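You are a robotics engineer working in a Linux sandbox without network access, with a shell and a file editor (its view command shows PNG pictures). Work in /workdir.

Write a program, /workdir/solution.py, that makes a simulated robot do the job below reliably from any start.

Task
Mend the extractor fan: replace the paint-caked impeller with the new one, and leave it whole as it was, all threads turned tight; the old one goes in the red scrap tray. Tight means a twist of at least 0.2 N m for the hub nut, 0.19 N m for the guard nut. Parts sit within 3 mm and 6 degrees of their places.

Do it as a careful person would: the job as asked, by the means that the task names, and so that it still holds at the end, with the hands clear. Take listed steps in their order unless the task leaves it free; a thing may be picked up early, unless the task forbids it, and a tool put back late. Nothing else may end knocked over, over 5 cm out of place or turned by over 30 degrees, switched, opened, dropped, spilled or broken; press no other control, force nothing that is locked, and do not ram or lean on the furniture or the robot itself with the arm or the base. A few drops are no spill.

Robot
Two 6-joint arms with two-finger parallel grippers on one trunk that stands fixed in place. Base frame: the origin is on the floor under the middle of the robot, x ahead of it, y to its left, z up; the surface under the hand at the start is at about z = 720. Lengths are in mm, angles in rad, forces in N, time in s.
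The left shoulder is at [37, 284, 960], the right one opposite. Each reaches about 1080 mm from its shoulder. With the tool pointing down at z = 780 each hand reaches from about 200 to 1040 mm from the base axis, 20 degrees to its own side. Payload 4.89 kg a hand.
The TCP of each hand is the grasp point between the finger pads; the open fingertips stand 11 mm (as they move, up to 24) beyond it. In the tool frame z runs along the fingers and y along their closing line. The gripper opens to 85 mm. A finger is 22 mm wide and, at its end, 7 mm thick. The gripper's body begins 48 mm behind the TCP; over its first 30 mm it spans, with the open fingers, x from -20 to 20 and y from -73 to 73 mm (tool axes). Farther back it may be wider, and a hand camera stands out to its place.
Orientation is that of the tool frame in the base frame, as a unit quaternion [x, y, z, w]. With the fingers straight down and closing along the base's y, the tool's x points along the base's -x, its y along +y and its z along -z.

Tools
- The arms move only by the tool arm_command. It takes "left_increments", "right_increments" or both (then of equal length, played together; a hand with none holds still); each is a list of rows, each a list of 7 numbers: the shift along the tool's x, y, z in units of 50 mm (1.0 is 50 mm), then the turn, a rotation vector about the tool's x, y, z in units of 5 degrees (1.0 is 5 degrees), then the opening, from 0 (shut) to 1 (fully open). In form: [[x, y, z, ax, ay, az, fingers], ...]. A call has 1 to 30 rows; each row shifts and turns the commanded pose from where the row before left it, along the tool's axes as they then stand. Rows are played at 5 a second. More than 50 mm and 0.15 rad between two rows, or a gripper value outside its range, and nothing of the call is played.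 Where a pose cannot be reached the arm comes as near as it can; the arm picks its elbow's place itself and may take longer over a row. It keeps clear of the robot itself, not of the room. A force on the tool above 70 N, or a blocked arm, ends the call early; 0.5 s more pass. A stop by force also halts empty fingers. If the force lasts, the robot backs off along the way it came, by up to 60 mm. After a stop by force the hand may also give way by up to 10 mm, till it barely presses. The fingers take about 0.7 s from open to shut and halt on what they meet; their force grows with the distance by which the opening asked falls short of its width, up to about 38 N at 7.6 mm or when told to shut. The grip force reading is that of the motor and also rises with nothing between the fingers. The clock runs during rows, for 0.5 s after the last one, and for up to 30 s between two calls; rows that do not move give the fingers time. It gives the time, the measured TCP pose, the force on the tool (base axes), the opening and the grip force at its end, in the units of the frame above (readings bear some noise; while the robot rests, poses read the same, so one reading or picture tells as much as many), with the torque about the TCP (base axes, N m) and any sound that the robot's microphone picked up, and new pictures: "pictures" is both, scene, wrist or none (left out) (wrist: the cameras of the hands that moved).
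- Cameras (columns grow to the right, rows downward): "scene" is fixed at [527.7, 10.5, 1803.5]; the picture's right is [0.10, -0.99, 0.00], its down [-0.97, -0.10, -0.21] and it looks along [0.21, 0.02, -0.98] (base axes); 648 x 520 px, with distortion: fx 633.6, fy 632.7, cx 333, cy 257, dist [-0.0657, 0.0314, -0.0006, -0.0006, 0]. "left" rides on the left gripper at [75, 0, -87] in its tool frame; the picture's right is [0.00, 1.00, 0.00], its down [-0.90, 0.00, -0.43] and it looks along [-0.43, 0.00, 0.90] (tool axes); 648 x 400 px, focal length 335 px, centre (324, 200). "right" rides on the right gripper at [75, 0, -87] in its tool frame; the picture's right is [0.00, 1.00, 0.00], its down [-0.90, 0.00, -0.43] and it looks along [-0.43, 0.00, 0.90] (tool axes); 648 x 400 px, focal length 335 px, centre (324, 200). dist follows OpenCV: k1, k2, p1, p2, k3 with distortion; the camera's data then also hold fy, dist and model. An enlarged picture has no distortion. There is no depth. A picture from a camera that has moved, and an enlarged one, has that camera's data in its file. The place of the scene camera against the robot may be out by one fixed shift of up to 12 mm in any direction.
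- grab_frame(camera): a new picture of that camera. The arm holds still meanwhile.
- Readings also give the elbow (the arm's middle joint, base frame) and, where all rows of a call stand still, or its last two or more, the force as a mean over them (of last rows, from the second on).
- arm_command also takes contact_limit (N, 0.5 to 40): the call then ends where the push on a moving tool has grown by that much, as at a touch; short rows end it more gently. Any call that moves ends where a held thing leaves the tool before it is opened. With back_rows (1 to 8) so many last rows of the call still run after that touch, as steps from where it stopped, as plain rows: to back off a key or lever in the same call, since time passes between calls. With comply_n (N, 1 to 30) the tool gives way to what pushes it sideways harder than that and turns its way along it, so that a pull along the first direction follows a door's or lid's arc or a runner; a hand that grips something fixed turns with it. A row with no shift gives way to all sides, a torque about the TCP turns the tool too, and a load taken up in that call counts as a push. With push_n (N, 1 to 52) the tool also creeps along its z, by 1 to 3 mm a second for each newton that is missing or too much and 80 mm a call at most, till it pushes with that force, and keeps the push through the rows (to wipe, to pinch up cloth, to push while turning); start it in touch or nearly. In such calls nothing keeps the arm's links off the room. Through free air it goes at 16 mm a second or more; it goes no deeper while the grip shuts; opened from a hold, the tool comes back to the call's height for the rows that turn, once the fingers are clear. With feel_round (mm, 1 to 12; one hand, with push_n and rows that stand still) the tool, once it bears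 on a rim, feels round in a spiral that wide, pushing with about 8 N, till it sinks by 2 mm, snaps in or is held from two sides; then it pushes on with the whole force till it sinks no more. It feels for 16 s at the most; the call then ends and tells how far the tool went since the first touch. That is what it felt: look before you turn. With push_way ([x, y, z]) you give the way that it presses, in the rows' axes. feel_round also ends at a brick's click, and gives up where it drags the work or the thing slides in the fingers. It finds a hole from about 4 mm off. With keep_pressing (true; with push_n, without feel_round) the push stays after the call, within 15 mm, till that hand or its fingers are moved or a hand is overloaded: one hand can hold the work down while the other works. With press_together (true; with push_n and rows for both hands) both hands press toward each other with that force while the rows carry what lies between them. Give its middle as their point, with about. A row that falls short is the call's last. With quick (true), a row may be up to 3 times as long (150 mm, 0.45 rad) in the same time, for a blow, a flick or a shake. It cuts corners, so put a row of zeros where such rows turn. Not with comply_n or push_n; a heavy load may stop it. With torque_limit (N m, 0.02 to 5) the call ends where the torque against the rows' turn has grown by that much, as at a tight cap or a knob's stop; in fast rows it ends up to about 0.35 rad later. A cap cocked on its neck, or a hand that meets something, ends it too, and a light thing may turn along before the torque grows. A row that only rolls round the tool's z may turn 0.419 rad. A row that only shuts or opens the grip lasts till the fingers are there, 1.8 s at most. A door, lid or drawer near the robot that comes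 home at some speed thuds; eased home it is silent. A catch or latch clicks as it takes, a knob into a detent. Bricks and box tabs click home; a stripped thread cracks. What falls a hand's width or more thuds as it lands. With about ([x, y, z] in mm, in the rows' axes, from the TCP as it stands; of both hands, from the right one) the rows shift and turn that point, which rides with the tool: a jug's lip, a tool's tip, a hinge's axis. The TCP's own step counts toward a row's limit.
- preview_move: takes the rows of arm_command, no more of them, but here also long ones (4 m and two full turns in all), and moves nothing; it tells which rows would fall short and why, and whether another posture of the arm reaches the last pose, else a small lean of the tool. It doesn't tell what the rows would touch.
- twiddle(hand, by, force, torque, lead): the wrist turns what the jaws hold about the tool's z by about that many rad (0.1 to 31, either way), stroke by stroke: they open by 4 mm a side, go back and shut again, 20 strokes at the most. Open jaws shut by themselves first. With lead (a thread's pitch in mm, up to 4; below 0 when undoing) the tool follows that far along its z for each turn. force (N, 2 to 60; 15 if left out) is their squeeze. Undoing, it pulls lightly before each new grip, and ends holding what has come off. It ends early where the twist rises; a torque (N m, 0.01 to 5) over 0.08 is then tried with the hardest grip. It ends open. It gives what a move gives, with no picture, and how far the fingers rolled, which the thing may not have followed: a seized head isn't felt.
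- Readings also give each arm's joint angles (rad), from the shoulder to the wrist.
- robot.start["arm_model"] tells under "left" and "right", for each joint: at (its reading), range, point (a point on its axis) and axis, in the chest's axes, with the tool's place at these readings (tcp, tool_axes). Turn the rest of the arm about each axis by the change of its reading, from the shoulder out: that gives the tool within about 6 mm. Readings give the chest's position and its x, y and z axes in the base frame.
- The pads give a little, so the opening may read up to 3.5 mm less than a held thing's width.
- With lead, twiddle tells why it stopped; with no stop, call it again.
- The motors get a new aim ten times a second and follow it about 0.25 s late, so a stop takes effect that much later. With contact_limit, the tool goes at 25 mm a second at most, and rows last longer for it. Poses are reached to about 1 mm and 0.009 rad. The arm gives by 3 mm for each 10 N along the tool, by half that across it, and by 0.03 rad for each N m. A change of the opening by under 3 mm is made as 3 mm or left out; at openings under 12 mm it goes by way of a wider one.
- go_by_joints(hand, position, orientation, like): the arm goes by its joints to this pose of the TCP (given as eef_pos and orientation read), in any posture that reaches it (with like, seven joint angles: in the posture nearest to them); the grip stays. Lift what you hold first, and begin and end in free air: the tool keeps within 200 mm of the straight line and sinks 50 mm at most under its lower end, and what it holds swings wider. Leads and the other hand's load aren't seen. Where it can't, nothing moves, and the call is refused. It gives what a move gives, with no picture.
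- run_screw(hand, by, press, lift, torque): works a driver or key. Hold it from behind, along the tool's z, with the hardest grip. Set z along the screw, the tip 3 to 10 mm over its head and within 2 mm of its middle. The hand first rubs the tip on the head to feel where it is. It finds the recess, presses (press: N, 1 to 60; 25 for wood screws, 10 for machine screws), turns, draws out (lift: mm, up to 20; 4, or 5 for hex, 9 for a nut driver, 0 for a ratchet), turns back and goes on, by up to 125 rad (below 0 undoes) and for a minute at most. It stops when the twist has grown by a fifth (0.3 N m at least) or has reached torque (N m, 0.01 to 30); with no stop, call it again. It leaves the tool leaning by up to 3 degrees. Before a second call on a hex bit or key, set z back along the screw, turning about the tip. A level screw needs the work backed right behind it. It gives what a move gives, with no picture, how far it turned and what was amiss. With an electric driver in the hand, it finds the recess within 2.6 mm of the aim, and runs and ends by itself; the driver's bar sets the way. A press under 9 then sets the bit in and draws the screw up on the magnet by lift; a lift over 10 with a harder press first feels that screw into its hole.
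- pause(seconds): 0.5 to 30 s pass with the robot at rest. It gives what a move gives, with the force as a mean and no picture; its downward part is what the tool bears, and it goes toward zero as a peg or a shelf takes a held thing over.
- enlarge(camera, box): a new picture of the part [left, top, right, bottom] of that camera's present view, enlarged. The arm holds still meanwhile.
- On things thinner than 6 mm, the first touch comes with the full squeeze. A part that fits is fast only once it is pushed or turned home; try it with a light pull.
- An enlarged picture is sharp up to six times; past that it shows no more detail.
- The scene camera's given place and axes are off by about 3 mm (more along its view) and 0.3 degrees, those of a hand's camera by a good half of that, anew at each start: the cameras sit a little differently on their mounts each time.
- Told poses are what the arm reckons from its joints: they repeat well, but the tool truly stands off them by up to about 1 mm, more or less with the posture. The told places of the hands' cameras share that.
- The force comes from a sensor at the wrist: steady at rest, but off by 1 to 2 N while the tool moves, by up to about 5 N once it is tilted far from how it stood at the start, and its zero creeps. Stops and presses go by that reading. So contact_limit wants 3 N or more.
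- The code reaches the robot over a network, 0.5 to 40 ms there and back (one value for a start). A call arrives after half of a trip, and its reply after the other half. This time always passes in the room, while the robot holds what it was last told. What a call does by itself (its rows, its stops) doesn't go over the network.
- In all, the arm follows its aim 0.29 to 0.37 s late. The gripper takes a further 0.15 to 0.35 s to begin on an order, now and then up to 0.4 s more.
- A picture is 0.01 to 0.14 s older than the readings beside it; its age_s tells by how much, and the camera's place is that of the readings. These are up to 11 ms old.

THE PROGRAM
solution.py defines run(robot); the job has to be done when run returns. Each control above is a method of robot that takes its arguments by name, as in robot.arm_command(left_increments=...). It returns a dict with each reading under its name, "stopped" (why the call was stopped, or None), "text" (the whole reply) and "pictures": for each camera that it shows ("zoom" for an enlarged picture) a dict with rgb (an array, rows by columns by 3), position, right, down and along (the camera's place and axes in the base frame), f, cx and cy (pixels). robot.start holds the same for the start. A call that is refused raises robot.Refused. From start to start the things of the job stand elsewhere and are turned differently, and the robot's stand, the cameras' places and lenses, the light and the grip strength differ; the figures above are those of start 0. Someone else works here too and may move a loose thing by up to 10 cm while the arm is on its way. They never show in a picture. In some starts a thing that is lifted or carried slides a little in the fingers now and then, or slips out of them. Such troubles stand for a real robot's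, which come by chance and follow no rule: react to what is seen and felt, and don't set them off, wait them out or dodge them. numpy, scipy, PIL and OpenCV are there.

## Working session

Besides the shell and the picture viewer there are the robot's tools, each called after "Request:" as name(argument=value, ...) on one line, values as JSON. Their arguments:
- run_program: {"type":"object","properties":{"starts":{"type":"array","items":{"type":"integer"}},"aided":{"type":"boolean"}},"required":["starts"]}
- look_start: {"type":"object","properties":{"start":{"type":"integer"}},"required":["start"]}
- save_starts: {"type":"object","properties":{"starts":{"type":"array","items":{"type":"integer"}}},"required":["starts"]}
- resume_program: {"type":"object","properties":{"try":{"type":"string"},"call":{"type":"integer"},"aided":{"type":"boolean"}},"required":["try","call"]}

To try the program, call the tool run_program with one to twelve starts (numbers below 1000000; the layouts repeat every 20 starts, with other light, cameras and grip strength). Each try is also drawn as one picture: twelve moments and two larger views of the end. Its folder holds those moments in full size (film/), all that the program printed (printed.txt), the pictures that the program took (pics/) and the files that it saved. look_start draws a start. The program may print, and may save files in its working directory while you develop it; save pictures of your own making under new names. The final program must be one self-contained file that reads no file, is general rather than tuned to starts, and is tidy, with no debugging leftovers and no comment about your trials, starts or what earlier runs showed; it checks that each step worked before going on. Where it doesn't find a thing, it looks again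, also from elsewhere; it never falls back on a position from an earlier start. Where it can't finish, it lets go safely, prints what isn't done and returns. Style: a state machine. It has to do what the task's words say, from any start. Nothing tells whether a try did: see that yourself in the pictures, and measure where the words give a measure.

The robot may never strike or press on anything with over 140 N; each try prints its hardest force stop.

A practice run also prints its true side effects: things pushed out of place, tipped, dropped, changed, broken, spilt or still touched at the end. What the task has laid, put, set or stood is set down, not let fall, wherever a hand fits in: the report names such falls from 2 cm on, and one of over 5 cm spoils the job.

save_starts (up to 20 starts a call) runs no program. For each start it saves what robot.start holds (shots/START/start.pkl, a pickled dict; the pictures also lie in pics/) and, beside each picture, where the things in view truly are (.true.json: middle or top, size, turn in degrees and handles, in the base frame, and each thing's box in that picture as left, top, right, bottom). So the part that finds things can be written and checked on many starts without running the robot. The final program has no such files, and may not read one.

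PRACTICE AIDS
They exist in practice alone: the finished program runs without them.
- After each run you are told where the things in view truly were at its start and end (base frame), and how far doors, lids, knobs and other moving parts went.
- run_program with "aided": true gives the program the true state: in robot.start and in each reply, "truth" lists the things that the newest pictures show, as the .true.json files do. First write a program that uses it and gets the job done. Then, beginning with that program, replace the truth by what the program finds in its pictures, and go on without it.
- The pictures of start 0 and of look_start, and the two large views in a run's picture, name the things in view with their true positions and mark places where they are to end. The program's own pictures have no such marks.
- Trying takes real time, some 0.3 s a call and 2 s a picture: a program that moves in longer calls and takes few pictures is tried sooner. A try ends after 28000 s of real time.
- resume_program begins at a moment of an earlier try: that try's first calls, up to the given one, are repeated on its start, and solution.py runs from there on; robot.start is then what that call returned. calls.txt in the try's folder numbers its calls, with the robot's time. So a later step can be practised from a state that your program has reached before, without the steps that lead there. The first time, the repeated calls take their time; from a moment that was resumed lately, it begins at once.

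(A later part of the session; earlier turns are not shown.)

Request:
run_program(starts=[41,42,45,46,47,48,49,50,51,52,53,54], aided=true)

```text
start 41: the program ran to its end; ended at 1694 s after 1166 calls; force stops 0; side effects: none; picture: runs/022_start41/film.png
truly, at the start (base frame, mm): new impeller middle [708.0, 250.0, 740.0], turned -173.0 degrees; fan guard middle [825.0, -45.0, 811.0], turned -90.0 degrees; hub nut middle [825.0, -45.0, 788.0], turned -90.0 degrees; guard nut middle [825.0, 41.0, 813.0], turned -90.0 degrees; guard nut middle [825.0, -131.0, 813.0], turned -90.0 degrees; paint-caked impeller middle [825.0, -48.0, 768.0], turned -90.0 degrees; fan scrap top [903.0, 301.0, 732.0], turned -90.0 degrees; fan housing middle [825.0, -45.0, 770.0], turned -90.0 degrees; extractor fan board middle [825.0, -45.0, 724.0], turned -90.0 degrees; red scrap tray middle [903.0, 301.0, 743.0], turned -90.0 degrees
truly, at the end (base frame, mm): new impeller middle [821.0, -46.0, 768.0], turned -162.0 degrees; fan guard middle [824.0, -44.0, 811.0], turned -90.0 degrees; hub nut middle [825.0, -45.0, 788.0], turned -64.0 degrees; guard nut middle [825.0, 41.0, 813.0], turned -146.0 degrees; guard nut middle [556.0, -414.0, 728.0], turned -113.0 degrees; paint-caked impeller middle [903.0, 297.0, 744.0], turned -87.0 degrees; fan scrap top [903.0, 301.0, 732.0], turned -90.0 degrees
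While trying to take off the second guard nut: the second guard nut slipped out of the fingers.
While trying to take off the hub nut: the hub nut slipped out of the fingers.
While trying to put on the new impeller: the new impeller slipped out of the fingers.
While trying to tighten the hub nut: the hub nut slid in the fingers.
While trying to tighten the hub nut: the hub nut slid in the fingers.
While trying to tighten the hub nut: the hub nut slid in the fingers.
While trying to tighten the hub nut: the hub nut slipped out of the fingers.
While trying to tighten the hub nut: the hub nut slipped out of the fingers.
While trying to tighten the first guard nut: the first guard nut slid in the fingers.
While trying to tighten the second guard nut: the second guard nut slid in the fingers.
While trying to tighten the second guard nut: the second guard nut slid in the fingers.
While trying to tighten the second guard nut: the second guard nut slid in the fingers.
While trying to tighten the second guard nut: the second guard nut slid in the fingers.
While trying to tighten the second guard nut: the second guard nut slid in the fingers.
While trying to tighten the second guard nut: the second guard nut slid in the fingers.
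Not done: tighten the second guard nut, take the hands away.

start 42: the program ran to its end; ended at 1457 s after 1003 calls; force stops 0; side effects: none; picture: runs/022_start42/film.png
truly, at the start (base frame, mm): new impeller middle [699.0, 166.0, 740.0], turned -53.0 degrees; fan guard middle [825.0, -95.0, 811.0], turned -90.0 degrees; hub nut middle [825.0, -95.0, 788.0], turned -90.0 degrees; guard nut middle [825.0, -9.0, 813.0], turned -90.0 degrees; guard nut middle [825.0, -181.0, 813.0], turned -90.0 degrees; paint-caked impeller middle [825.0, -98.0, 768.0], turned -90.0 degrees; fan scrap top [903.0, 251.0, 732.0], turned -90.0 degrees; red scrap tray middle [903.0, 251.0, 743.0], turned -90.0 degrees; fan housing middle [825.0, -95.0, 770.0], turned -90.0 degrees; extractor fan board middle [825.0, -95.0, 724.0], turned -90.0 degrees
truly, at the end (base frame, mm): new impeller middle [828.0, -97.0, 768.0], turned -18.0 degrees; fan guard middle [824.0, -95.0, 811.0], turned -90.0 degrees; hub nut middle [825.0, -95.0, 788.0], turned 148.0 degrees; guard nut middle [557.0, -333.0, 728.0], turned -67.0 degrees; guard nut middle [555.0, -464.0, 728.0], turned 136.0 degrees; paint-caked impeller middle [901.0, 248.0, 744.0], turned -122.0 degrees; fan scrap top [903.0, 251.0, 732.0], turned -90.0 degrees
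While trying to take off the hub nut: the hub nut slipped out of the fingers.
While trying to take off the old impeller: the old impeller slipped out of the fingers.
While trying to put the old impeller in the scrap tray: the scrap tray has moved.
While trying to put the old impeller in the scrap tray: the scrap tray has moved.
While trying to tighten the hub nut: the hub nut slid in the fingers.
While trying to tighten the hub nut: the hub nut slid in the fingers.
While trying to tighten the hub nut: the hub nut slid in the fingers.
While trying to tighten the hub nut: the hub nut slipped out of the fingers.
While trying to tighten the first guard nut: the first guard nut slid in the fingers.
While trying to tighten the first guard nut: the first guard nut slid in the fingers.
While trying to tighten the first guard nut: the first guard nut slid in the fingers.
While trying to tighten the first guard nut: the first guard nut slid in the fingers.
While trying to tighten the first guard nut: the first guard nut slid in the fingers.
While trying to tighten the first guard nut: the first guard nut slid in the fingers.
Not done: tighten the first guard nut, tighten the second guard nut, take the hands away.

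start 45: the program ran to its end; ended at 954 s after 643 calls; force stops 0; side effects: none; picture: runs/022_start45/film.png
truly, at the start (base frame, mm): new impeller middle [630.0, 143.0, 740.0], turned 158.0 degrees; fan guard middle [775.0, -145.0, 811.0], turned -90.0 degrees; hub nut middle [775.0, -145.0, 788.0], turned -90.0 degrees; guard nut middle [775.0, -59.0, 813.0], turned -90.0 degrees; guard nut middle [775.0, -231.0, 813.0], turned -90.0 degrees; paint-caked impeller middle [775.0, -148.0, 768.0], turned -90.0 degrees; fan scrap top [853.0, 201.0, 732.0], turned -90.0 degrees; fan housing middle [775.0, -145.0, 770.0], turned -90.0 degrees; extractor fan board middle [775.0, -145.0, 724.0], turned -90.0 degrees; red scrap tray middle [853.0, 201.0, 743.0], turned -90.0 degrees
truly, at the end (base frame, mm): new impeller middle [773.0, -143.0, 768.0], turned 126.0 degrees; fan guard middle [775.0, -435.0, 737.0], turned -90.0 degrees; hub nut middle [503.0, -253.0, 728.0], turned -68.0 degrees; guard nut middle [504.0, -383.0, 728.0], turned 134.0 degrees; guard nut middle [505.0, -514.0, 728.0], turned 118.0 degrees; paint-caked impeller middle [853.0, 198.0, 744.0], turned -89.0 degrees; fan scrap top [853.0, 201.0, 732.0], turned -90.0 degrees; red scrap tray middle [853.0, 201.0, 743.0], turned -90.0 degrees
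While trying to put the old impeller in the scrap tray: the old impeller slipped out of the fingers.
While trying to tighten the hub nut: the hub nut slid in the fingers.
While trying to tighten the hub nut: the hub nut slid in the fingers.
While trying to tighten the hub nut: the hub nut slid in the fingers.
While trying to tighten the hub nut: the hub nut slid in the fingers.
While trying to tighten the hub nut: the hub nut slid in the fingers.
While trying to tighten the hub nut: the hub nut slid in the fingers.
Not done: tighten the hub nut, put on the guard, tighten the first guard nut, tighten the second guard nut, take the hands away.

start 46: the program ran to its end; ended at 913 s after 621 calls; force stops 0; side effects: none; picture: runs/022_start46/film.png
truly, at the start (base frame, mm): new impeller middle [639.0, 203.0, 740.0], turned 12.0 degrees; fan guard middle [775.0, -145.0, 811.0], turned -90.0 degrees; hub nut middle [775.0, -145.0, 788.0], turned -90.0 degrees; guard nut middle [775.0, -59.0, 813.0], turned -90.0 degrees; guard nut middle [775.0, -231.0, 813.0], turned -90.0 degrees; paint-caked impeller middle [775.0, -148.0, 768.0], turned -90.0 degrees; fan scrap top [853.0, 201.0, 732.0], turned -90.0 degrees; red scrap tray middle [853.0, 201.0, 743.0], turned -90.0 degrees; fan housing middle [775.0, -145.0, 770.0], turned -90.0 degrees; extractor fan board middle [775.0, -145.0, 724.0], turned -90.0 degrees
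truly, at the end (base frame, mm): new impeller middle [779.0, -146.0, 768.0], turned -18.0 degrees; fan guard middle [775.0, -435.0, 737.0], turned -90.0 degrees; hub nut middle [508.0, -256.0, 728.0], turned -48.0 degrees; guard nut middle [506.0, -386.0, 728.0], turned 135.0 degrees; guard nut middle [504.0, -514.0, 728.0], turned 136.0 degrees; paint-caked impeller middle [856.0, 196.0, 744.0], turned -90.0 degrees; fan scrap top [853.0, 201.0, 732.0], turned -90.0 degrees; red scrap tray middle [853.0, 201.0, 743.0], turned -90.0 degrees
While trying to tighten the hub nut: the hub nut slid in the fingers.
While trying to tighten the hub nut: the hub nut slid in the fingers.
While trying to tighten the hub nut: the hub nut slid in the fingers.
While trying to tighten the hub nut: the hub nut slid in the fingers.
While trying to tighten the hub nut: the hub nut slid in the fingers.
While trying to tighten the hub nut: the hub nut slid in the fingers.
Not done: tighten the hub nut, put on the guard, tighten the first guard nut, tighten the second guard nut, take the hands away.

start 47: the program ran to its end; ended at 936 s after 628 calls; force stops 0; side effects: none; picture: runs/022_start47/film.png
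truly, at the start (base frame, mm): new impeller middle [685.0, 230.0, 734.0], turned -98.0 degrees; fan guard middle [875.0, -145.0, 811.0], turned -90.0 degrees; hub nut middle [875.0, -145.0, 788.0], turned -90.0 degrees; guard nut middle [875.0, -59.0, 813.0], turned -90.0 degrees; guard nut middle [875.0, -231.0, 813.0], turned -90.0 degrees; paint-caked impeller middle [875.0, -148.0, 768.0], turned -90.0 degrees; fan scrap top [919.0, 84.0, 732.0], turned 46.0 degrees
truly, at the end (base frame, mm): new impeller middle [875.0, -149.0, 768.0], turned -90.0 degrees; fan guard middle [876.0, -434.0, 737.0], turned -90.0 degrees; hub nut middle [605.0, -255.0, 728.0], turned -46.0 degrees; guard nut middle [604.0, -384.0, 728.0], turned 136.0 degrees; guard nut middle [606.0, -515.0, 728.0], turned 136.0 degrees; paint-caked impeller middle [918.0, 82.0, 744.0], turned -90.0 degrees; fan scrap top [919.0, 84.0, 732.0], turned 46.0 degrees
While trying to tighten the hub nut: the hub nut slid in the fingers.
While trying to tighten the hub nut: the hub nut slid in the fingers.
While trying to tighten the hub nut: the hub nut slid in the fingers.
While trying to tighten the hub nut: the hub nut slid in the fingers.
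While trying to tighten the hub nut: the hub nut slid in the fingers.
While trying to tighten the hub nut: the hub nut slid in the fingers.
Not done: tighten the hub nut, put on the guard, tighten the first guard nut, tighten the second guard nut, take the hands away.

start 48: the program ran to its end; ended at 1304 s after 879 calls; force stops 0; side effects: none; picture: runs/022_start48/film.png
truly, at the start (base frame, mm): new impeller middle [719.0, 132.0, 740.0], turned -103.0 degrees; fan guard middle [825.0, -95.0, 811.0], turned -90.0 degrees; hub nut middle [825.0, -95.0, 788.0], turned -90.0 degrees; guard nut middle [825.0, -9.0, 813.0], turned -90.0 degrees; guard nut middle [825.0, -181.0, 813.0], turned -90.0 degrees; paint-caked impeller middle [825.0, -98.0, 768.0], turned -90.0 degrees; fan scrap top [903.0, 251.0, 732.0], turned -90.0 degrees; fan housing middle [825.0, -95.0, 770.0], turned -90.0 degrees; extractor fan board middle [825.0, -95.0, 724.0], turned -90.0 degrees
truly, at the end (base frame, mm): new impeller middle [825.0, -98.0, 768.0], turned -90.0 degrees; fan guard middle [826.0, -94.0, 811.0], turned -90.0 degrees; hub nut middle [825.0, -95.0, 788.0], turned -171.0 degrees; guard nut middle [557.0, -338.0, 728.0], turned -43.0 degrees; guard nut middle [555.0, -466.0, 728.0], turned 134.0 degrees; paint-caked impeller middle [904.0, 249.0, 744.0], turned -90.0 degrees; fan scrap top [903.0, 251.0, 732.0], turned -90.0 degrees
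While trying to tighten the hub nut: the hub nut slid in the fingers.
While trying to tighten the hub nut: the hub nut slid in the fingers.
While trying to tighten the hub nut: the hub nut slid in the fingers.
While trying to tighten the hub nut: the hub nut slid in the fingers.
While trying to tighten the first guard nut: the first guard nut slid in the fingers.
While trying to tighten the first guard nut: the first guard nut slid in the fingers.
While trying to tighten the first guard nut: the first guard nut slid in the fingers.
While trying to tighten the first guard nut: the first guard nut slid in the fingers.
While trying to tighten the first guard nut: the first guard nut slid in the fingers.
While trying to tighten the first guard nut: the first guard nut slid in the fingers.
Not done: tighten the first guard nut, tighten the second guard nut, take the hands away.

start 49: the program ran to its end; ended at 1146 s after 782 calls; force stops 0; side effects: none; picture: runs/022_start49/film.png
truly, at the start (base frame, mm): new impeller middle [589.0, 271.0, 737.0], turned -140.0 degrees; fan guard middle [775.0, -95.0, 811.0], turned -90.0 degrees; hub nut middle [775.0, -95.0, 788.0], turned -90.0 degrees; guard nut middle [775.0, -9.0, 813.0], turned -90.0 degrees; guard nut middle [775.0, -181.0, 813.0], turned -90.0 degrees; paint-caked impeller middle [775.0, -98.0, 768.0], turned -90.0 degrees; fan scrap top [853.0, 251.0, 732.0], turned -90.0 degrees; red scrap tray middle [853.0, 251.0, 743.0], turned -90.0 degrees; fan housing middle [775.0, -95.0, 770.0], turned -90.0 degrees; extractor fan board middle [775.0, -95.0, 724.0], turned -90.0 degrees
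truly, at the end (base frame, mm): new impeller middle [771.0, -96.0, 768.0], turned -162.0 degrees; fan guard middle [775.0, -385.0, 737.0], turned -90.0 degrees; hub nut middle [507.0, -204.0, 728.0], turned 157.0 degrees; guard nut middle [507.0, -334.0, 728.0], turned 110.0 degrees; guard nut middle [508.0, -464.0, 728.0], turned 135.0 degrees; paint-caked impeller middle [852.0, 247.0, 744.0], turned -90.0 degrees; fan scrap top [853.0, 251.0, 732.0], turned -90.0 degrees; red scrap tray middle [853.0, 251.0, 743.0], turned -90.0 degrees
While trying to take off the hub nut: the hub nut slipped out of the fingers.
While trying to tighten the hub nut: the hub nut slid in the fingers.
While trying to tighten the hub nut: the hub nut slid in the fingers.
While trying to tighten the hub nut: the hub nut slipped out of the fingers.
While trying to tighten the hub nut: the hub nut does not catch its thread.
While trying to tighten the hub nut: the hub nut does not catch its thread.
While trying to tighten the hub nut: the hub nut does not catch its thread.
Not done: tighten the hub nut, put on the guard, tighten the first guard nut, tighten the second guard nut, take the hands away.

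start 50: the program ran to its end; ended at 1124 s after 754 calls; force stops 0; side effects: none; picture: runs/022_start50/film.png
truly, at the start (base frame, mm): new impeller middle [599.0, 243.0, 738.0], turned -130.0 degrees; fan guard middle [775.0, -145.0, 811.0], turned -90.0 degrees; hub nut middle [775.0, -145.0, 788.0], turned -90.0 degrees; guard nut middle [775.0, -59.0, 813.0], turned -90.0 degrees; guard nut middle [775.0, -231.0, 813.0], turned -90.0 degrees; paint-caked impeller middle [775.0, -148.0, 768.0], turned -90.0 degrees; fan scrap top [853.0, 201.0, 732.0], turned -90.0 degrees; red scrap tray middle [853.0, 201.0, 743.0], turned -90.0 degrees; fan housing middle [775.0, -145.0, 770.0], turned -90.0 degrees; extractor fan board middle [775.0, -145.0, 724.0], turned -90.0 degrees
truly, at the end (base frame, mm): new impeller middle [772.0, -146.0, 768.0], turned -162.0 degrees; fan guard middle [776.0, -145.0, 811.0], turned -90.0 degrees; hub nut middle [775.0, -145.0, 788.0], turned -130.0 degrees; guard nut middle [506.0, -387.0, 728.0], turned -22.0 degrees; guard nut middle [504.0, -515.0, 728.0], turned 136.0 degrees; paint-caked impeller middle [853.0, 196.0, 744.0], turned -89.0 degrees; fan scrap top [853.0, 201.0, 732.0], turned -90.0 degrees; red scrap tray middle [853.0, 201.0, 743.0], turned -90.0 degrees
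While trying to tighten the first guard nut: the first guard nut slid in the fingers.
While trying to tighten the first guard nut: the first guard nut slid in the fingers.
While trying to tighten the first guard nut: the first guard nut slid in the fingers.
While trying to tighten the first guard nut: the first guard nut slid in the fingers.
While trying to tighten the first guard nut: the first guard nut slid in the fingers.
While trying to tighten the first guard nut: the first guard nut slid in the fingers.
Not done: tighten the first guard nut, tighten the second guard nut, take the hands away.

start 51: the program ran to its end; ended at 1248 s after 811 calls; force stops 0; side effects: none; picture: runs/022_start51/film.png
truly, at the start (base frame, mm): new impeller middle [614.0, 248.0, 740.0], turned -117.0 degrees; fan guard middle [775.0, -95.0, 811.0], turned -90.0 degrees; hub nut middle [775.0, -95.0, 788.0], turned -90.0 degrees; guard nut middle [775.0, -9.0, 813.0], turned -90.0 degrees; guard nut middle [775.0, -181.0, 813.0], turned -90.0 degrees; paint-caked impeller middle [775.0, -98.0, 768.0], turned -90.0 degrees; fan scrap top [853.0, 251.0, 732.0], turned -90.0 degrees; red scrap tray middle [853.0, 251.0, 743.0], turned -90.0 degrees; fan housing middle [775.0, -95.0, 770.0], turned -90.0 degrees; extractor fan board middle [775.0, -95.0, 724.0], turned -90.0 degrees
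truly, at the end (base frame, mm): new impeller middle [775.0, -99.0, 768.0], turned -90.0 degrees; fan guard middle [774.0, -95.0, 811.0], turned -90.0 degrees; guard nut middle [775.0, -9.0, 813.0], turned -173.0 degrees; guard nut middle [775.0, -181.0, 813.0], turned 89.0 degrees; paint-caked impeller middle [853.0, 247.0, 744.0], turned -90.0 degrees; fan scrap top [853.0, 251.0, 732.0], turned -90.0 degrees; red scrap tray middle [853.0, 251.0, 743.0], turned -90.0 degrees
While trying to tighten the hub nut: the hub nut slid in the fingers.
While trying to tighten the hub nut: the hub nut slid in the fingers.
While trying to tighten the second guard nut: the second guard nut slid in the fingers.
The fan is mended.

start 52: the program ran to its end; ended at 947 s after 610 calls; force stops 0; side effects: none; picture: runs/022_start52/film.png
truly, at the start (base frame, mm): new impeller middle [729.0, 241.0, 739.0], turned 10.0 degrees; fan guard middle [825.0, -195.0, 811.0], turned -90.0 degrees; hub nut middle [825.0, -195.0, 788.0], turned -90.0 degrees; guard nut middle [825.0, -109.0, 813.0], turned -90.0 degrees; guard nut middle [825.0, -281.0, 813.0], turned -90.0 degrees; paint-caked impeller middle [825.0, -198.0, 768.0], turned -90.0 degrees; fan scrap top [903.0, 151.0, 732.0], turned -90.0 degrees; fan housing middle [825.0, -195.0, 770.0], turned -90.0 degrees; extractor fan board middle [825.0, -195.0, 724.0], turned -90.0 degrees; red scrap tray middle [903.0, 151.0, 743.0], turned -90.0 degrees
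truly, at the end (base frame, mm): new impeller middle [828.0, -196.0, 768.0], turned -18.0 degrees; fan guard middle [825.0, -485.0, 737.0], turned -90.0 degrees; hub nut middle [557.0, -304.0, 728.0], turned -47.0 degrees; guard nut middle [557.0, -436.0, 728.0], turned 135.0 degrees; guard nut middle [555.0, -566.0, 728.0], turned 134.0 degrees; paint-caked impeller middle [903.0, 148.0, 744.0], turned -90.0 degrees; fan scrap top [903.0, 151.0, 732.0], turned -90.0 degrees
While trying to tighten the hub nut: the hub nut slid in the fingers.
While trying to tighten the hub nut: the hub nut slid in the fingers.
While trying to tighten the hub nut: the hub nut slid in the fingers.
While trying to tighten the hub nut: the hub nut slid in the fingers.
While trying to tighten the hub nut: the hub nut slid in the fingers.
While trying to tighten the hub nut: the hub nut slid in the fingers.
Not done: tighten the hub nut, put on the guard, tighten the first guard nut, tighten the second guard nut, take the hands away.

start 53: the program ran to its end; ended at 946 s after 608 calls; force stops 0; side effects: none; picture: runs/022_start53/film.png
truly, at the start (base frame, mm): new impeller middle [689.0, 272.0, 740.0], turned -13.0 degrees; fan guard middle [825.0, -145.0, 811.0], turned -90.0 degrees; hub nut middle [825.0, -145.0, 788.0], turned -90.0 degrees; guard nut middle [825.0, -59.0, 813.0], turned -90.0 degrees; guard nut middle [825.0, -231.0, 813.0], turned -90.0 degrees; paint-caked impeller middle [825.0, -148.0, 768.0], turned -90.0 degrees; fan scrap top [903.0, 201.0, 732.0], turned -90.0 degrees; fan housing middle [825.0, -145.0, 770.0], turned -90.0 degrees; red scrap tray middle [903.0, 201.0, 743.0], turned -90.0 degrees; extractor fan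 board middle [825.0, -145.0, 724.0], turned -90.0 degrees
truly, at the end (base frame, mm): new impeller middle [828.0, -146.0, 768.0], turned -18.0 degrees; fan guard middle [826.0, -435.0, 737.0], turned -89.0 degrees; hub nut middle [557.0, -253.0, 728.0], turned -47.0 degrees; guard nut middle [557.0, -386.0, 728.0], turned 134.0 degrees; guard nut middle [556.0, -515.0, 728.0], turned 134.0 degrees; paint-caked impeller middle [902.0, 197.0, 744.0], turned -90.0 degrees; fan scrap top [903.0, 201.0, 732.0], turned -90.0 degrees
While trying to tighten the hub nut: the hub nut slid in the fingers.
While trying to tighten the hub nut: the hub nut slid in the fingers.
While trying to tighten the hub nut: the hub nut slid in the fingers.
While trying to tighten the hub nut: the hub nut slid in the fingers.
While trying to tighten the hub nut: the hub nut slid in the fingers.
While trying to tighten the hub nut: the hub nut slid in the fingers.
Not done: tighten the hub nut, put on the guard, tighten the first guard nut, tighten the second guard nut, take the hands away.

start 54: the program ran to its end; ended at 994 s after 655 calls; force stops 0; side effects: none; picture: runs/022_start54/film.png
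truly, at the start (base frame, mm): new impeller middle [646.0, 202.0, 738.0], turned -51.0 degrees; fan guard middle [825.0, -95.0, 811.0], turned -90.0 degrees; guard nut middle [825.0, -9.0, 813.0], turned -90.0 degrees; guard nut middle [825.0, -181.0, 813.0], turned -90.0 degrees; paint-caked impeller middle [825.0, -98.0, 768.0], turned -90.0 degrees; fan scrap top [903.0, 251.0, 732.0], turned -90.0 degrees; red scrap tray middle [903.0, 251.0, 743.0], turned -90.0 degrees; fan housing middle [825.0, -95.0, 770.0], turned -90.0 degrees; extractor fan board middle [825.0, -95.0, 724.0], turned -90.0 degrees
truly, at the end (base frame, mm): new impeller middle [826.0, -99.0, 768.0], turned -90.0 degrees; fan guard middle [827.0, -385.0, 737.0], turned -86.0 degrees; hub nut middle [556.0, -206.0, 728.0], turned -68.0 degrees; guard nut middle [555.0, -336.0, 728.0], turned 146.0 degrees; guard nut middle [554.0, -465.0, 728.0], turned 135.0 degrees; paint-caked impeller middle [902.0, 247.0, 744.0], turned -89.0 degrees; fan scrap top [903.0, 251.0, 732.0], turned -90.0 degrees
While trying to put on the new impeller: the new impeller slipped out of the fingers.
While trying to tighten the hub nut: the hub nut slid in the fingers.
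While trying to tighten the hub nut: the hub nut slid in the fingers.
While trying to tighten the hub nut: the hub nut slid in the fingers.
While trying to tighten the hub nut: the hub nut slid in the fingers.
While trying to tighten the hub nut: the hub nut slid in the fingers.
While trying to tighten the hub nut: the hub nut slid in the fingers.
Not done: tighten the hub nut, put on the guard, tighten the first guard nut, tighten the second guard nut, take the hands away.
```

```bash
cd /workdir && awk '/== STATE tighten the hub nut/{c++} c==1||c==2' runs/022_start46/log.txt | cut -c1-190 | head -80; grep -h "fit bring_to_seat" runs/022_start*/log.txt | awk '{print $3}' | sort | uniq -c
```

```text
== STATE tighten the hub nut call 404 real 744
  #405 r travel<visit_housing       t=623.1 n4 [ 776.7 -147.3  893.3] e [ 0.2 -0.3  0.4] [-0.1 -0.2 -0.1] F [-0.4, 0.6, 0.5] Tz -0.01 gap 57.1 j6 11 
      fit follow_housing<visit_housing BASE_PLATE v [59] [ 776.16 -147.08  727.94    0.    -90.06] d [-0.31 -0.11 -0.  ] stray 0.49 share 1.00
  #408 r open<measure               t=625.4 n1 [ 776.7 -147.2  893.3] e [0.  0.1 0. ] [0. 0. 0.] F [-0.5, 0.5, 0.3] Tz 0.0 gap 46.0 j6 11 
  #409 r travel<measure             t=628.6 n13 [ 504.9 -256.6  804.1] e [-0.8  0.  -0.6] [ 0.4 -0.3 -0.2] F [-0.7, 0.7, 0.3] Tz -0.01 gap 46.0 j6 -76 
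  #412 r measure<pick               t=632.2 n10 [ 505.7 -256.4  804.3] e [-0.   0.2 -0.4] [-0.4  0.1  0.1] F [-0.9, 1.0, 0.3] Tz 0.0 gap 46.0 j6 4 
      search HUB_NUT v 60 near [ 506.09 -256.53  720.37] best [ 507.39 -259.13  720.37    0.    146.87] [0.85 0.22 0.21 0.16] 0.0s
      search HUB_NUT v 61 near [ 506.09 -256.53  720.37] best [ 506.74 -257.83  720.37    0.    146.87] [0.88 0.21 0.17 0.15] 0.0s
      fit measure<pick HUB_NUT v [60, 61] [ 507.4  -257.56  719.9     1.52  146.88] d [-0.33  0.37  1.86] stray 1.92 share 0.74
  #415 r pick<put_on_nut            t=634.5 n3 [ 507.4 -256.9  765.9] e [-0.   0.7  0.2] [-0.1  0.3  0.2] F [-0.5, 0.8, 0.4] Tz 0.01 gap 46.0 j6 3 
  #416 r pick<put_on_nut            t=636.1 n5 [ 507.3 -257.5  749.3] e [-0.1  0.1  0.1] [-0.1  0.3  0.2] F [-0.9, 0.7, 0.5] Tz 0.03 gap 46.0 j6 3 
      fit pick<put_on_nut HUB_NUT v [62] [ 507.05 -258.17  719.86    0.07  146.88] d [-0.35 -0.61 -0.04] stray 0.71 share 0.87
  #419 r open<shut_on               t=639.1 n1 [ 507.2 -257.6  749.3] e [-0.2  0.   0.1] [-0.1  0.3  0.2] F [-1.0, 0.6, 0.7] Tz 0.02 gap 28.1 j6 3 
            T hub nut (506.0, -257.0, 728.0, 134.0, 1)
  #420 r open<regrip                t=640.1 n1 [ 507.2 -257.6  749.3] e [0. 0. 0.] [ 0. -0. -0.] F [-0.8, 0.5, 0.2] Tz 0.02 gap 38.9 j6 3 
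            T hub nut (506.0, -257.0, 728.0, 134.0, 0)
  #421 r regrip<pick                t=640.9 n1 [ 507.2 -257.6  749.3] e [0.  0.  0.1] [-0.1  0.3  0. ] F [-0.7, 0.5, 0.5] Tz 0.02 gap 38.9 j6 3 
  #422 r regrip<pick                t=642.4 n4 [ 507.1 -257.5  749.3] e [-0.1  0.1  0.1] [ 0.2 -0.2  0.1] F [-0.6, 0.5, 1.0] Tz 0.01 gap 38.9 j6 -87 
  #423 r open<shut_on               t=643.8 n1 [ 507.2 -257.5  749.4] e [0.  0.1 0.2] [ 0.2 -0.2  0.1] F [-0.6, 0.5, 0.9] Tz 0.01 gap 28.1 j6 -87 
            T hub nut (507.0, -257.0, 728.0, 134.0, 0)
      fit pick<put_on_nut HUB_NUT v [63] [ 508.97 -258.27  719.89    0.05    0.  ] d [ 1.77 -0.67 -0.01] stray 1.89 share 0.82
  #426 r is_fast<unscrew            t=647.2 n9 [ 507.2 -257.5  756.7] e [ 0.   0.  -0.7] [ 0. -0.  0.] F [-1.1, 0.4, 0.1] Tz -0.02 gap 28.1 j6 -87 
            T hub nut (507.0, -257.0, 736.0, 134.0, 0)
  #427 r lift<bring_to_seat         t=648.4 n3 [ 507.1 -257.4  767.2] e [-0.1  0.1 -0.2] [-0.1  0.1 -0. ] F [-1.0, 0.4, 0.3] Tz -0.01 gap 28.1 j6 -87 
            T hub nut (507.0, -257.0, 746.0, 134.0, 0)
  #428 r travel<bring_to_seat       t=652.2 n16 [ 777.5 -144.6  858.5] e [ 0.8  0.  -1.9] [ 0.   0.1 -0.3] F [-0.9, 0.3, 0.5] Tz 0.02 gap 28.1 j6 11 
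            T hub nut (777.0, -144.0, 837.0, 44.0, 1)
      fit follow_housing<bring_to_seat BASE_PLATE v [64] [ 776.32 -147.58  727.94    0.    -90.05] d [-0.16 -0.61 -0.  ] stray 0.74 share 1.00
      fit bring_to_seat<start_thread HUB_NUT v [65] [ 778.33 -146.32  829.1     0.41  -90.67] d [1.76 0.16 0.01] stray 1.78 share 0.84
!! SETBACK tighten the hub nut : Setback('the hub nut slid in the fingers')
  #433 r is_fast<recover            t=656.7 n9 [ 777.6 -144.7  866.3] e [ 0.1 -0.1 -0.2] [ 0.  0. -0.] F [-0.8, 0.5, 0.7] Tz -0.02 gap 28.1 j6 11 
            T hub nut (777.0, -144.0, 845.0, 44.0, 1)
  #434 r lift<put_aside             t=657.7 n2 [ 777.2 -144.9  872.1] e [-0.3 -0.3  0.6] [-0.  0. -0.] F [-0.7, 0.4, -0.1] Tz -0.02 gap 28.1 j6 11 
            T hub nut (777.0, -144.0, 851.0, 44.0, 1)
  #435 r travel<put_aside           t=661.3 n15 [ 507.3 -256.5  768.8] e [-0.  -1.2  1.4] [-0.5  0.   0.2] F [-0.8, 0.4, 0.4] Tz 0.0 gap 28.1 j6 4 
            T hub nut (507.0, -256.0, 748.0, 44.0, 0)
  #436 r lower<put_aside            t=664.2 n12 [ 507.8 -256.4  749.2] e [0.5 0.1 3.8] [0. 0. 0.] F [-0.9, 0.8, 0.9] Tz 0.01 gap 28.1 j6 4 stopped in row 12 (right hand): the force on the to
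            T hub nut (507.0, -256.0, 728.0, 44.0, 0)
  #437 r open<release               t=665.6 n1 [ 507.8 -256.4  749.2] e [0. 0. 0.] [0. 0. 0.] F [-0.9, 0.6, 0.4] Tz 0.01 gap 48.8 j6 4 
  #438 r release<put_aside          t=666.4 n1 [ 507.4 -256.5  779.2] e [-0.4 -0.3  0. ] [ 0.  -0.1  0. ] F [-1.5, 0.7, 0.5] Tz -0.01 gap 48.8 j6 4 
  #439 r open<release               t=667.6 n1 [ 507.4 -256.5  779.2] e [-0.4 -0.3  0. ] [ 0.  -0.1  0. ] F [-1.1, 0.8, 0.5] Tz 0.0 gap 68.8 j6 4 
  #440 r release<recover            t=668.4 n1 [ 507.5 -256.4  809.4] e [-0.3 -0.4  0.2] [ 0.  -0.1  0. ] F [-0.6, 0.9, 0.5] Tz -0.01 gap 68.8 j6 4 
== STATE tighten the hub nut call 440 real 789
  #441 r travel<visit_housing       t=671.6 n13 [ 775.5 -148.   893.4] e [-1.  -1.   0.5] [-0.   0.   0.1] F [-0.8, 0.8, 0.3] Tz -0.01 gap 68.8 j6 11 
      fit follow_housing<visit_housing BASE_PLATE v [66] [ 776.26 -146.71  727.94    0.    -89.95] d [-0.22  0.26 -0.  ] stray 0.42 share 1.00
  #444 r open<measure               t=674.0 n1 [ 776.6 -148.2  893.2] e [ 1.1 -0.2 -0.2] [0. 0. 0.] F [-0.8, 0.5, 0.3] Tz 0.01 gap 45.6 j6 11 
  #445 r travel<measure             t=677.2 n13 [ 507.6 -256.7  803.8] e [ 0.4  1.2 -0.2] [ 0.2  0.  -0.4] F [-1.1, 0.4, 0.5] Tz 0.01 gap 45.6 j6 -76 
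  #448 r measure<pick               t=680.8 n10 [ 507.8 -257.8  803.6] e [ 0.6  0.1 -0.4] [ 0.  -0.1  0. ] F [-1.3, 0.3, 0.6] Tz 0.0 gap 45.6 j6 4 
      search HUB_NUT v 67 near [ 506.95 -258.32  719.7 ] best [ 508.9  -258.32  719.7     0.    -90.09] [0.86 0.21 0.19 0.15] 0.0s
      search HUB_NUT v 68 near [ 506.95 -258.32  719.7 ] best [ 508.25 -257.67  719.7     0.    -90.09] [0.9  0.19 0.15 0.14] 0.0s
      fit measure<pick HUB_NUT v [67, 68] [ 508.9  -257.13  719.89    1.5   -90.08] d [-0.09  0.51  1.7 ] stray 1.78 share 0.74
  #451 r pick<put_on_nut            t=683.1 n3 [ 509.1 -257.   765. ] e [ 0.2  0.1 -0.7] [-0.2  0.2  0.1] F [-1.3, 0.3, 0.4] Tz 0.01 gap 45.6 j6 4 
  #452 r pick<put_on_nut            t=684.7 n5 [ 509.3 -257.2  749.1] e [ 0.4 -0.1 -0.1] [-0.2  0.1  0.1] F [-1.3, 0.3, 1.0] Tz 0.0 gap 45.6 j6 4 
      fit pick<put_on_nut HUB_NUT v [69] [ 508.27 -257.54  719.88    0.03  -90.08] d [-0.63 -0.41 -0.01] stray 0.75 share 0.88
  #455 r open<shut_on               t=687.7 n1 [ 509.2 -257.3  749.2] e [ 0.3 -0.2  0. ] [-0.2  0.1  0.1] F [-1.1, 0.2, 1.4] Tz 0.0 gap 28.1 j6 4 
            T hub nut (507.0, -257.0, 728.0, 44.0, 1)
  #456 r open<regrip                t=688.9 n1 [ 509.2 -257.3  749.2] e [0. 0. 0.] [-0.  0. -0.] F [-1.2, 0.3, 1.0] Tz 0.0 gap 38.9 j6 4 
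            T hub nut (507.0, -256.0, 728.0, 44.0, 0)
  #457 r regrip<pick                t=689.7 n1 [ 509.3 -257.4  749.3] e [ 0.1 -0.1  0.1] [0.3 0.  0. ] F [-1.0, 0.5, 1.0] Tz 0.0 gap 38.9 j6 3 
  #458 r regrip<pick                t=691.1 n4 [ 509.2 -257.4  749.2] e [ 0.  -0.1  0. ] [0.3 0.2 0.2] F [-0.8, 0.4, 0.6] Tz 0.0 gap 38.9 j6 -87 
  #459 r open<shut_on               t=692.5 n1 [ 509.4 -257.4  749.3] e [ 0.2 -0.1  0.1] [ 0.2 -0.1  0. ] F [-1.1, 0.6, 0.4] Tz 0.0 gap 28.1 j6 -87 
            T hub nut (509.0, -256.0, 728.0, 44.0, 1)
      fit pick<put_on_nut HUB_NUT v [70] [ 510.33 -258.1   719.88    0.02   -0.  ] d [ 1.13 -0.8  -0.01] stray 1.39 share 0.77
  #462 r is_fast<unscrew            t=695.9 n9 [ 509.  -257.3  756.6] e [-0.4  0.1 -0.7] [ 0. -0. -0.] F [-1.0, 0.4, 0.5] Tz -0.01 gap 28.1 j6 -87 
            T hub nut (509.0, -256.0, 736.0, 44.0, 1)
  #463 r lift<bring_to_seat         t=697.1 n3 [ 508.6 -257.2  767.4] e [-0.8  0.2  0. ] [ 0. -0. -0.] F [-1.1, 0.3, 0.5] Tz -0.01 gap 28.1 j6 -87 
            T hub nut (508.0, -256.0, 746.0, 44.0, 1)
  #464 r travel<bring_to_seat       t=700.9 n16 [ 775.8 -145.5  859.9] e [-0.8 -0.1 -0.5] [-0.   0.1  0.3] F [-1.3, 0.4, 0.5] Tz 0.01 gap 28.1 j6 11 
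            T hub nut (775.0, -144.0, 839.0, -46.0, 1)
      fit follow_housing<bring_to_seat BASE_PLATE v [71] [ 776.32 -147.24  727.94    0.    -90.  ] d [-0.16 -0.27 -0.  ] stray 0.35 share 0.92
      fit bring_to_seat<start_thread HUB_NUT v [72] [ 776.34 -146.54  830.48    0.43  -89.82] d [ 1.52  0.05 -0.01] stray 1.54 share 0.75
!! SETBACK tighten the hub nut : Setback('the hub nut slid in the fingers')
  #469 r is_fast<recover            t=705.4 n9 [ 775.6 -145.6  868.2] e [-0.2 -0.1  0.3] [-0.  0.  0.] F [-1.2, 0.4, 0.1] Tz -0.02 gap 28.1 j6 11 
            T hub nut (775.0, -145.0, 847.0, -46.0, 1)
  #470 r lift<put_aside             t=706.4 n2 [ 775.6 -145.4  873.7] e [-0.2  0.1  0.8] [0. 0. 0.] F [-0.7, 0.4, 0.2] Tz -0.01 gap 28.1 j6 11 
            T hub nut (775.0, -144.0, 852.0, -46.0, 1)
  #471 r travel<put_aside           t=710.0 n15 [ 507.4 -254.4  767.7] e [0.1 1.7 0.3] [-0.2 -0.2 -0.2] F [-0.8, 1.0, 0.3] Tz 0.0 gap 28.1 j6 4 
            T hub nut (507.0, -254.0, 747.0, -46.0, 1)
  #472 r lower<put_aside            t=712.9 n12 [ 507.3 -254.8  749.2] e [-0.1 -0.4  3.8] [ 0. -0. -0.] F [-0.2, 1.0, 1.4] Tz 0.01 gap 28.1 j6 4 stopped in row 12 (right hand): the force on 
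            T hub nut (507.0, -254.0, 728.0, -46.0, 1)
      5 GUARD
     29 GUARD_NUT
     58 HUB_NUT
     12 IMPELLER
```

```bash
cd /workdir && for s in 41 42 45 46 47 48 49 50 51 52 53 54; do echo "--$s"; grep -h "fit bring_to_seat" runs/022_start$s/log.txt | sed -E 's/ +/ /g; s/fit bring_to_seat<[a-z_]* //; s/v (\[[0-9]+\]) \[[^]]*\]/\1/'; done
```

```text
--41
 IMPELLER [74] d [0.47 0.14 0.18] stray 0.54 share 0.84
 HUB_NUT [83] d [ 1.49 -0.43 -0.02] stray 1.58 share 0.78
 HUB_NUT [90] d [ 1.36 -0.09 0. ] stray 1.38 share 0.80
 HUB_NUT [97] d [ 1.35 -0.44 -0.01] stray 1.44 share 0.78
 HUB_NUT [123] d [0.73 0.21 0.01] stray 0.76 share 0.80
 GUARD [132] d [ 0.36 -0.47 0.22] stray 0.85 share 0.73
 GUARD_NUT [141] d [ 1.69 -1.05 0.03] stray 2.00 share 0.83
 GUARD_NUT [151] d [ 0.25 -0.2 -0.01] stray 0.33 share 0.79
 GUARD_NUT [160] d [ 1.32 -0.15 -0.01] stray 1.34 share 0.77
 GUARD_NUT [167] d [ 1.3 -0.56 0. ] stray 1.42 share 0.78
 GUARD_NUT [174] d [3.13 0.37 0.05] stray 3.15 share 0.73
 GUARD_NUT [184] d [2.04 0.34 0.04] stray 2.08 share 0.76
 GUARD_NUT [191] d [ 1.42 -0.43 0.01] stray 1.50 share 0.76
 GUARD_NUT [201] d [ 1.66 -0.25 0.02] stray 1.69 share 0.76
--42
 IMPELLER [81] d [ 0.28 0.18 -0.01] stray 0.36 share 0.89
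 HUB_NUT [90] d [ 1.22 1.44 -0.01] stray 1.90 share 0.77
 HUB_NUT [97] d [1.07 0.93 0. ] stray 1.42 share 0.77
 HUB_NUT [104] d [ 1.17 0.75 -0.02] stray 1.41 share 0.77
 HUB_NUT [119] d [ 0.37 0.31 -0.01] stray 0.50 share 0.77
 GUARD [128] d [ 0.12 -0.17 0.16] stray 0.49 share 0.75
 GUARD_NUT [137] d [ 1.16 0.79 -0. ] stray 1.42 share 0.77
 GUARD_NUT [144] d [1.3 0.49 0. ] stray 1.41 share 0.77
 GUARD_NUT [151] d [ 1.24 1.24 -0. ] stray 1.77 share 0.80
 GUARD_NUT [158] d [ 1.28 0.55 -0.01] stray 1.40 share 0.80
 GUARD_NUT [165] d [1.33 1.27 0. ] stray 1.86 share 0.78
 GUARD_NUT [172] d [ 1.2 0.49 -0.01] stray 1.31 share 0.76
--45
 IMPELLER [61] d [0.53 0.04 0.14] stray 0.63 share 0.84
 HUB_NUT [70] d [-1.4 0.95 -0.04] stray 1.69 share 0.84
 HUB_NUT [77] d [-1.18 1.71 -0.02] stray 2.08 share 0.78
 HUB_NUT [84] d [-1.69 0.85 -0.05] stray 1.89 share 0.73
 HUB_NUT [91] d [-1.12 1.39 -0.02] stray 1.78 share 0.80
 HUB_NUT [98] d [-1.32 0.86 -0.04] stray 1.58 share 0.78
 HUB_NUT [105] d [-1.61 1.88 -0.04] stray 2.48 share 0.80
--46
 IMPELLER [56] d [-0.1 -0.16 0.14] stray 0.40 share 0.91
 HUB_NUT [65] d [1.76 0.16 0.01] stray 1.78 share 0.84
 HUB_NUT [72] d [ 1.52 0.05 -0.01] stray 1.54 share 0.75
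 HUB_NUT [79] d [ 1.18 0.14 -0.01] stray 1.21 share 0.88
 HUB_NUT [86] d [ 1.78 -0.39 0.01] stray 1.84 share 0.85
 HUB_NUT [93] d [1.51 0.45 0.02] stray 1.57 share 0.84
 HUB_NUT [100] d [2.09 0.12 0.02] stray 2.11 share 0.77
--47
 IMPELLER [56] d [-0.69 -0.21 0.08] stray 0.80 share 0.87
 HUB_NUT [65] d [-0.28 1.01 -0.04] stray 1.05 share 0.79
 HUB_NUT [72] d [-0.67 1.84 -0.02] stray 1.96 share 0.84
 HUB_NUT [79] d [-0.61 1.13 -0.02] stray 1.28 share 0.79
 HUB_NUT [86] d [-0.41 1.67 -0.05] stray 1.73 share 0.82
 HUB_NUT [93] d [-0.75 0.97 -0.04] stray 1.23 share 0.75
 HUB_NUT [100] d [-0.87 1.01 -0.02] stray 1.33 share 0.81
--48
 IMPELLER [53] d [-0.19 -0.1 0.07] stray 0.31 share 0.94
 HUB_NUT [62] d [-0.33 -1.27 -0.02] stray 1.31 share 0.73
 HUB_NUT [69] d [-0.25 -1.06 -0.02] stray 1.09 share 0.77
 HUB_NUT [76] d [-0.59 -0.86 -0.05] stray 1.04 share 0.71
 HUB_NUT [83] d [ 0.27 -1.54 -0.01] stray 1.57 share 0.77
 HUB_NUT [90] d [-0.34 -0.73 -0.04] stray 0.81 share 0.77
 GUARD [99] d [0.22 0.17 0.07] stray 0.41 share 0.80
 GUARD_NUT [108] d [-0.1 -1.09 -0.03] stray 1.10 share 0.73
 GUARD_NUT [115] d [-0.04 -1.15 -0. ] stray 1.16 share 0.77
 GUARD_NUT [122] d [ 0.3 -1.96 -0. ] stray 1.99 share 0.83
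 GUARD_NUT [129] d [-0.1 -1. -0.01] stray 1.01 share 0.75
 GUARD_NUT [136] d [ 0.06 -1.38 -0.01] stray 1.38 share 0.77
 GUARD_NUT [143] d [ 0.05 -1.43 -0.04] stray 1.44 share 0.71
--49
 IMPELLER [61] d [-0.36 0.13 -0.04] stray 0.52 share 0.86
 HUB_NUT [70] d [ 0.39 2.05 -0.01] stray 2.10 share 0.82
 HUB_NUT [77] d [ 0.99 1.92 -0.02] stray 2.18 share 0.82
 HUB_NUT [92] d [ 0.85 -0.1 0. ] stray 0.86 share 0.73
 HUB_NUT [99] d [0.98 0.17 0.01] stray 0.99 share 0.62
 HUB_NUT [106] d [ 0.62 0.66 -0.02] stray 0.92 share 0.91
--50
 IMPELLER [53] d [ 0.28 -0.23 0.04] stray 0.40 share 0.91
 HUB_NUT [65] d [-0.13 -0.91 -0.03] stray 0.92 share 0.71
 GUARD [74] d [ 0.37 -0.29 0.19] stray 0.63 share 0.75
 GUARD_NUT [83] d [-0.71 -2.08 -0.01] stray 2.20 share 0.75
 GUARD_NUT [90] d [ 0.65 -2.51 0. ] stray 2.60 share 0.60
 GUARD_NUT [97] d [ 1.41 -2.14 0.05] stray 2.56 share 0.73
 GUARD_NUT [104] d [-0.04 -2.01 -0.03] stray 2.01 share 0.75
 GUARD_NUT [111] d [-0.48 -2.51 -0.03] stray 2.55 share 0.80
 GUARD_NUT [118] d [-0.13 -1.89 -0.01] stray 1.90 share 0.75
--51
 IMPELLER [53] d [-0.32 -0.02 0.09] stray 0.46 share 0.92
 HUB_NUT [62] d [ 0.07 1.5 -0.01] stray 1.50 share 0.75
 HUB_NUT [69] d [ 0.45 1.36 -0.01] stray 1.44 share 0.81
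 HUB_NUT [76] d [ 0.39 0.86 -0. ] stray 0.94 share 0.80
 GUARD [85] d [-0.25 -0.13 0.29] stray 0.87 share 0.75
 GUARD_NUT [94] d [-0.01 0.88 -0.02] stray 0.88 share 0.79
 GUARD_NUT [103] d [0.2 1.27 0.01] stray 1.28 share 0.71
 GUARD_NUT [110] d [-0.33 0.64 -0.03] stray 0.71 share 0.74
--52
 IMPELLER [53] d [0.14 0.27 0.17] stray 0.44 share 0.89
 HUB_NUT [62] d [1.03 0.62 0. ] stray 1.22 share 0.75
 HUB_NUT [69] d [1.23 0.78 0.01] stray 1.47 share 0.79
 HUB_NUT [76] d [ 1.09 1. -0.02] stray 1.51 share 0.79
 HUB_NUT [83] d [ 0.94 1.21 -0.01] stray 1.54 share 0.73
 HUB_NUT [90] d [1.22 1.15 0.02] stray 1.68 share 0.75
 HUB_NUT [97] d [ 1.01 1.02 -0.02] stray 1.45 share 0.77
--53
 IMPELLER [53] d [-0.06 -0.37 0.14] stray 0.42 share 0.90
 HUB_NUT [62] d [ 1.03 1.57 -0.02] stray 1.90 share 0.79
 HUB_NUT [69] d [ 0.85 1.25 -0.02] stray 1.52 share 0.77
 HUB_NUT [76] d [ 0.95 1.29 -0.01] stray 1.61 share 0.75
 HUB_NUT [83] d [0.89 1.23 0.01] stray 1.53 share 0.79
 HUB_NUT [90] d [ 0.8 1.64 -0.01] stray 1.84 share 0.73
 HUB_NUT [97] d [ 0.68 1.94 -0.01] stray 2.05 share 0.71
--54
 IMPELLER [64] d [-0.04 0.07 0.16] stray 0.24 share 0.90
 HUB_NUT [73] d [ 0.45 -1.56 -0. ] stray 1.64 share 0.83
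 HUB_NUT [80] d [-0.46 -1.57 -0.02] stray 1.63 share 0.73
 HUB_NUT [87] d [ 0.59 -1.42 -0.01] stray 1.55 share 0.70
 HUB_NUT [94] d [-0.03 -1.87 -0.02] stray 1.87 share 0.76
 HUB_NUT [101] d [-0.17 -1.9 -0.02] stray 1.91 share 0.73
 HUB_NUT [108] d [ 1.71 -1.7 0.03] stray 2.41 share 0.78
```

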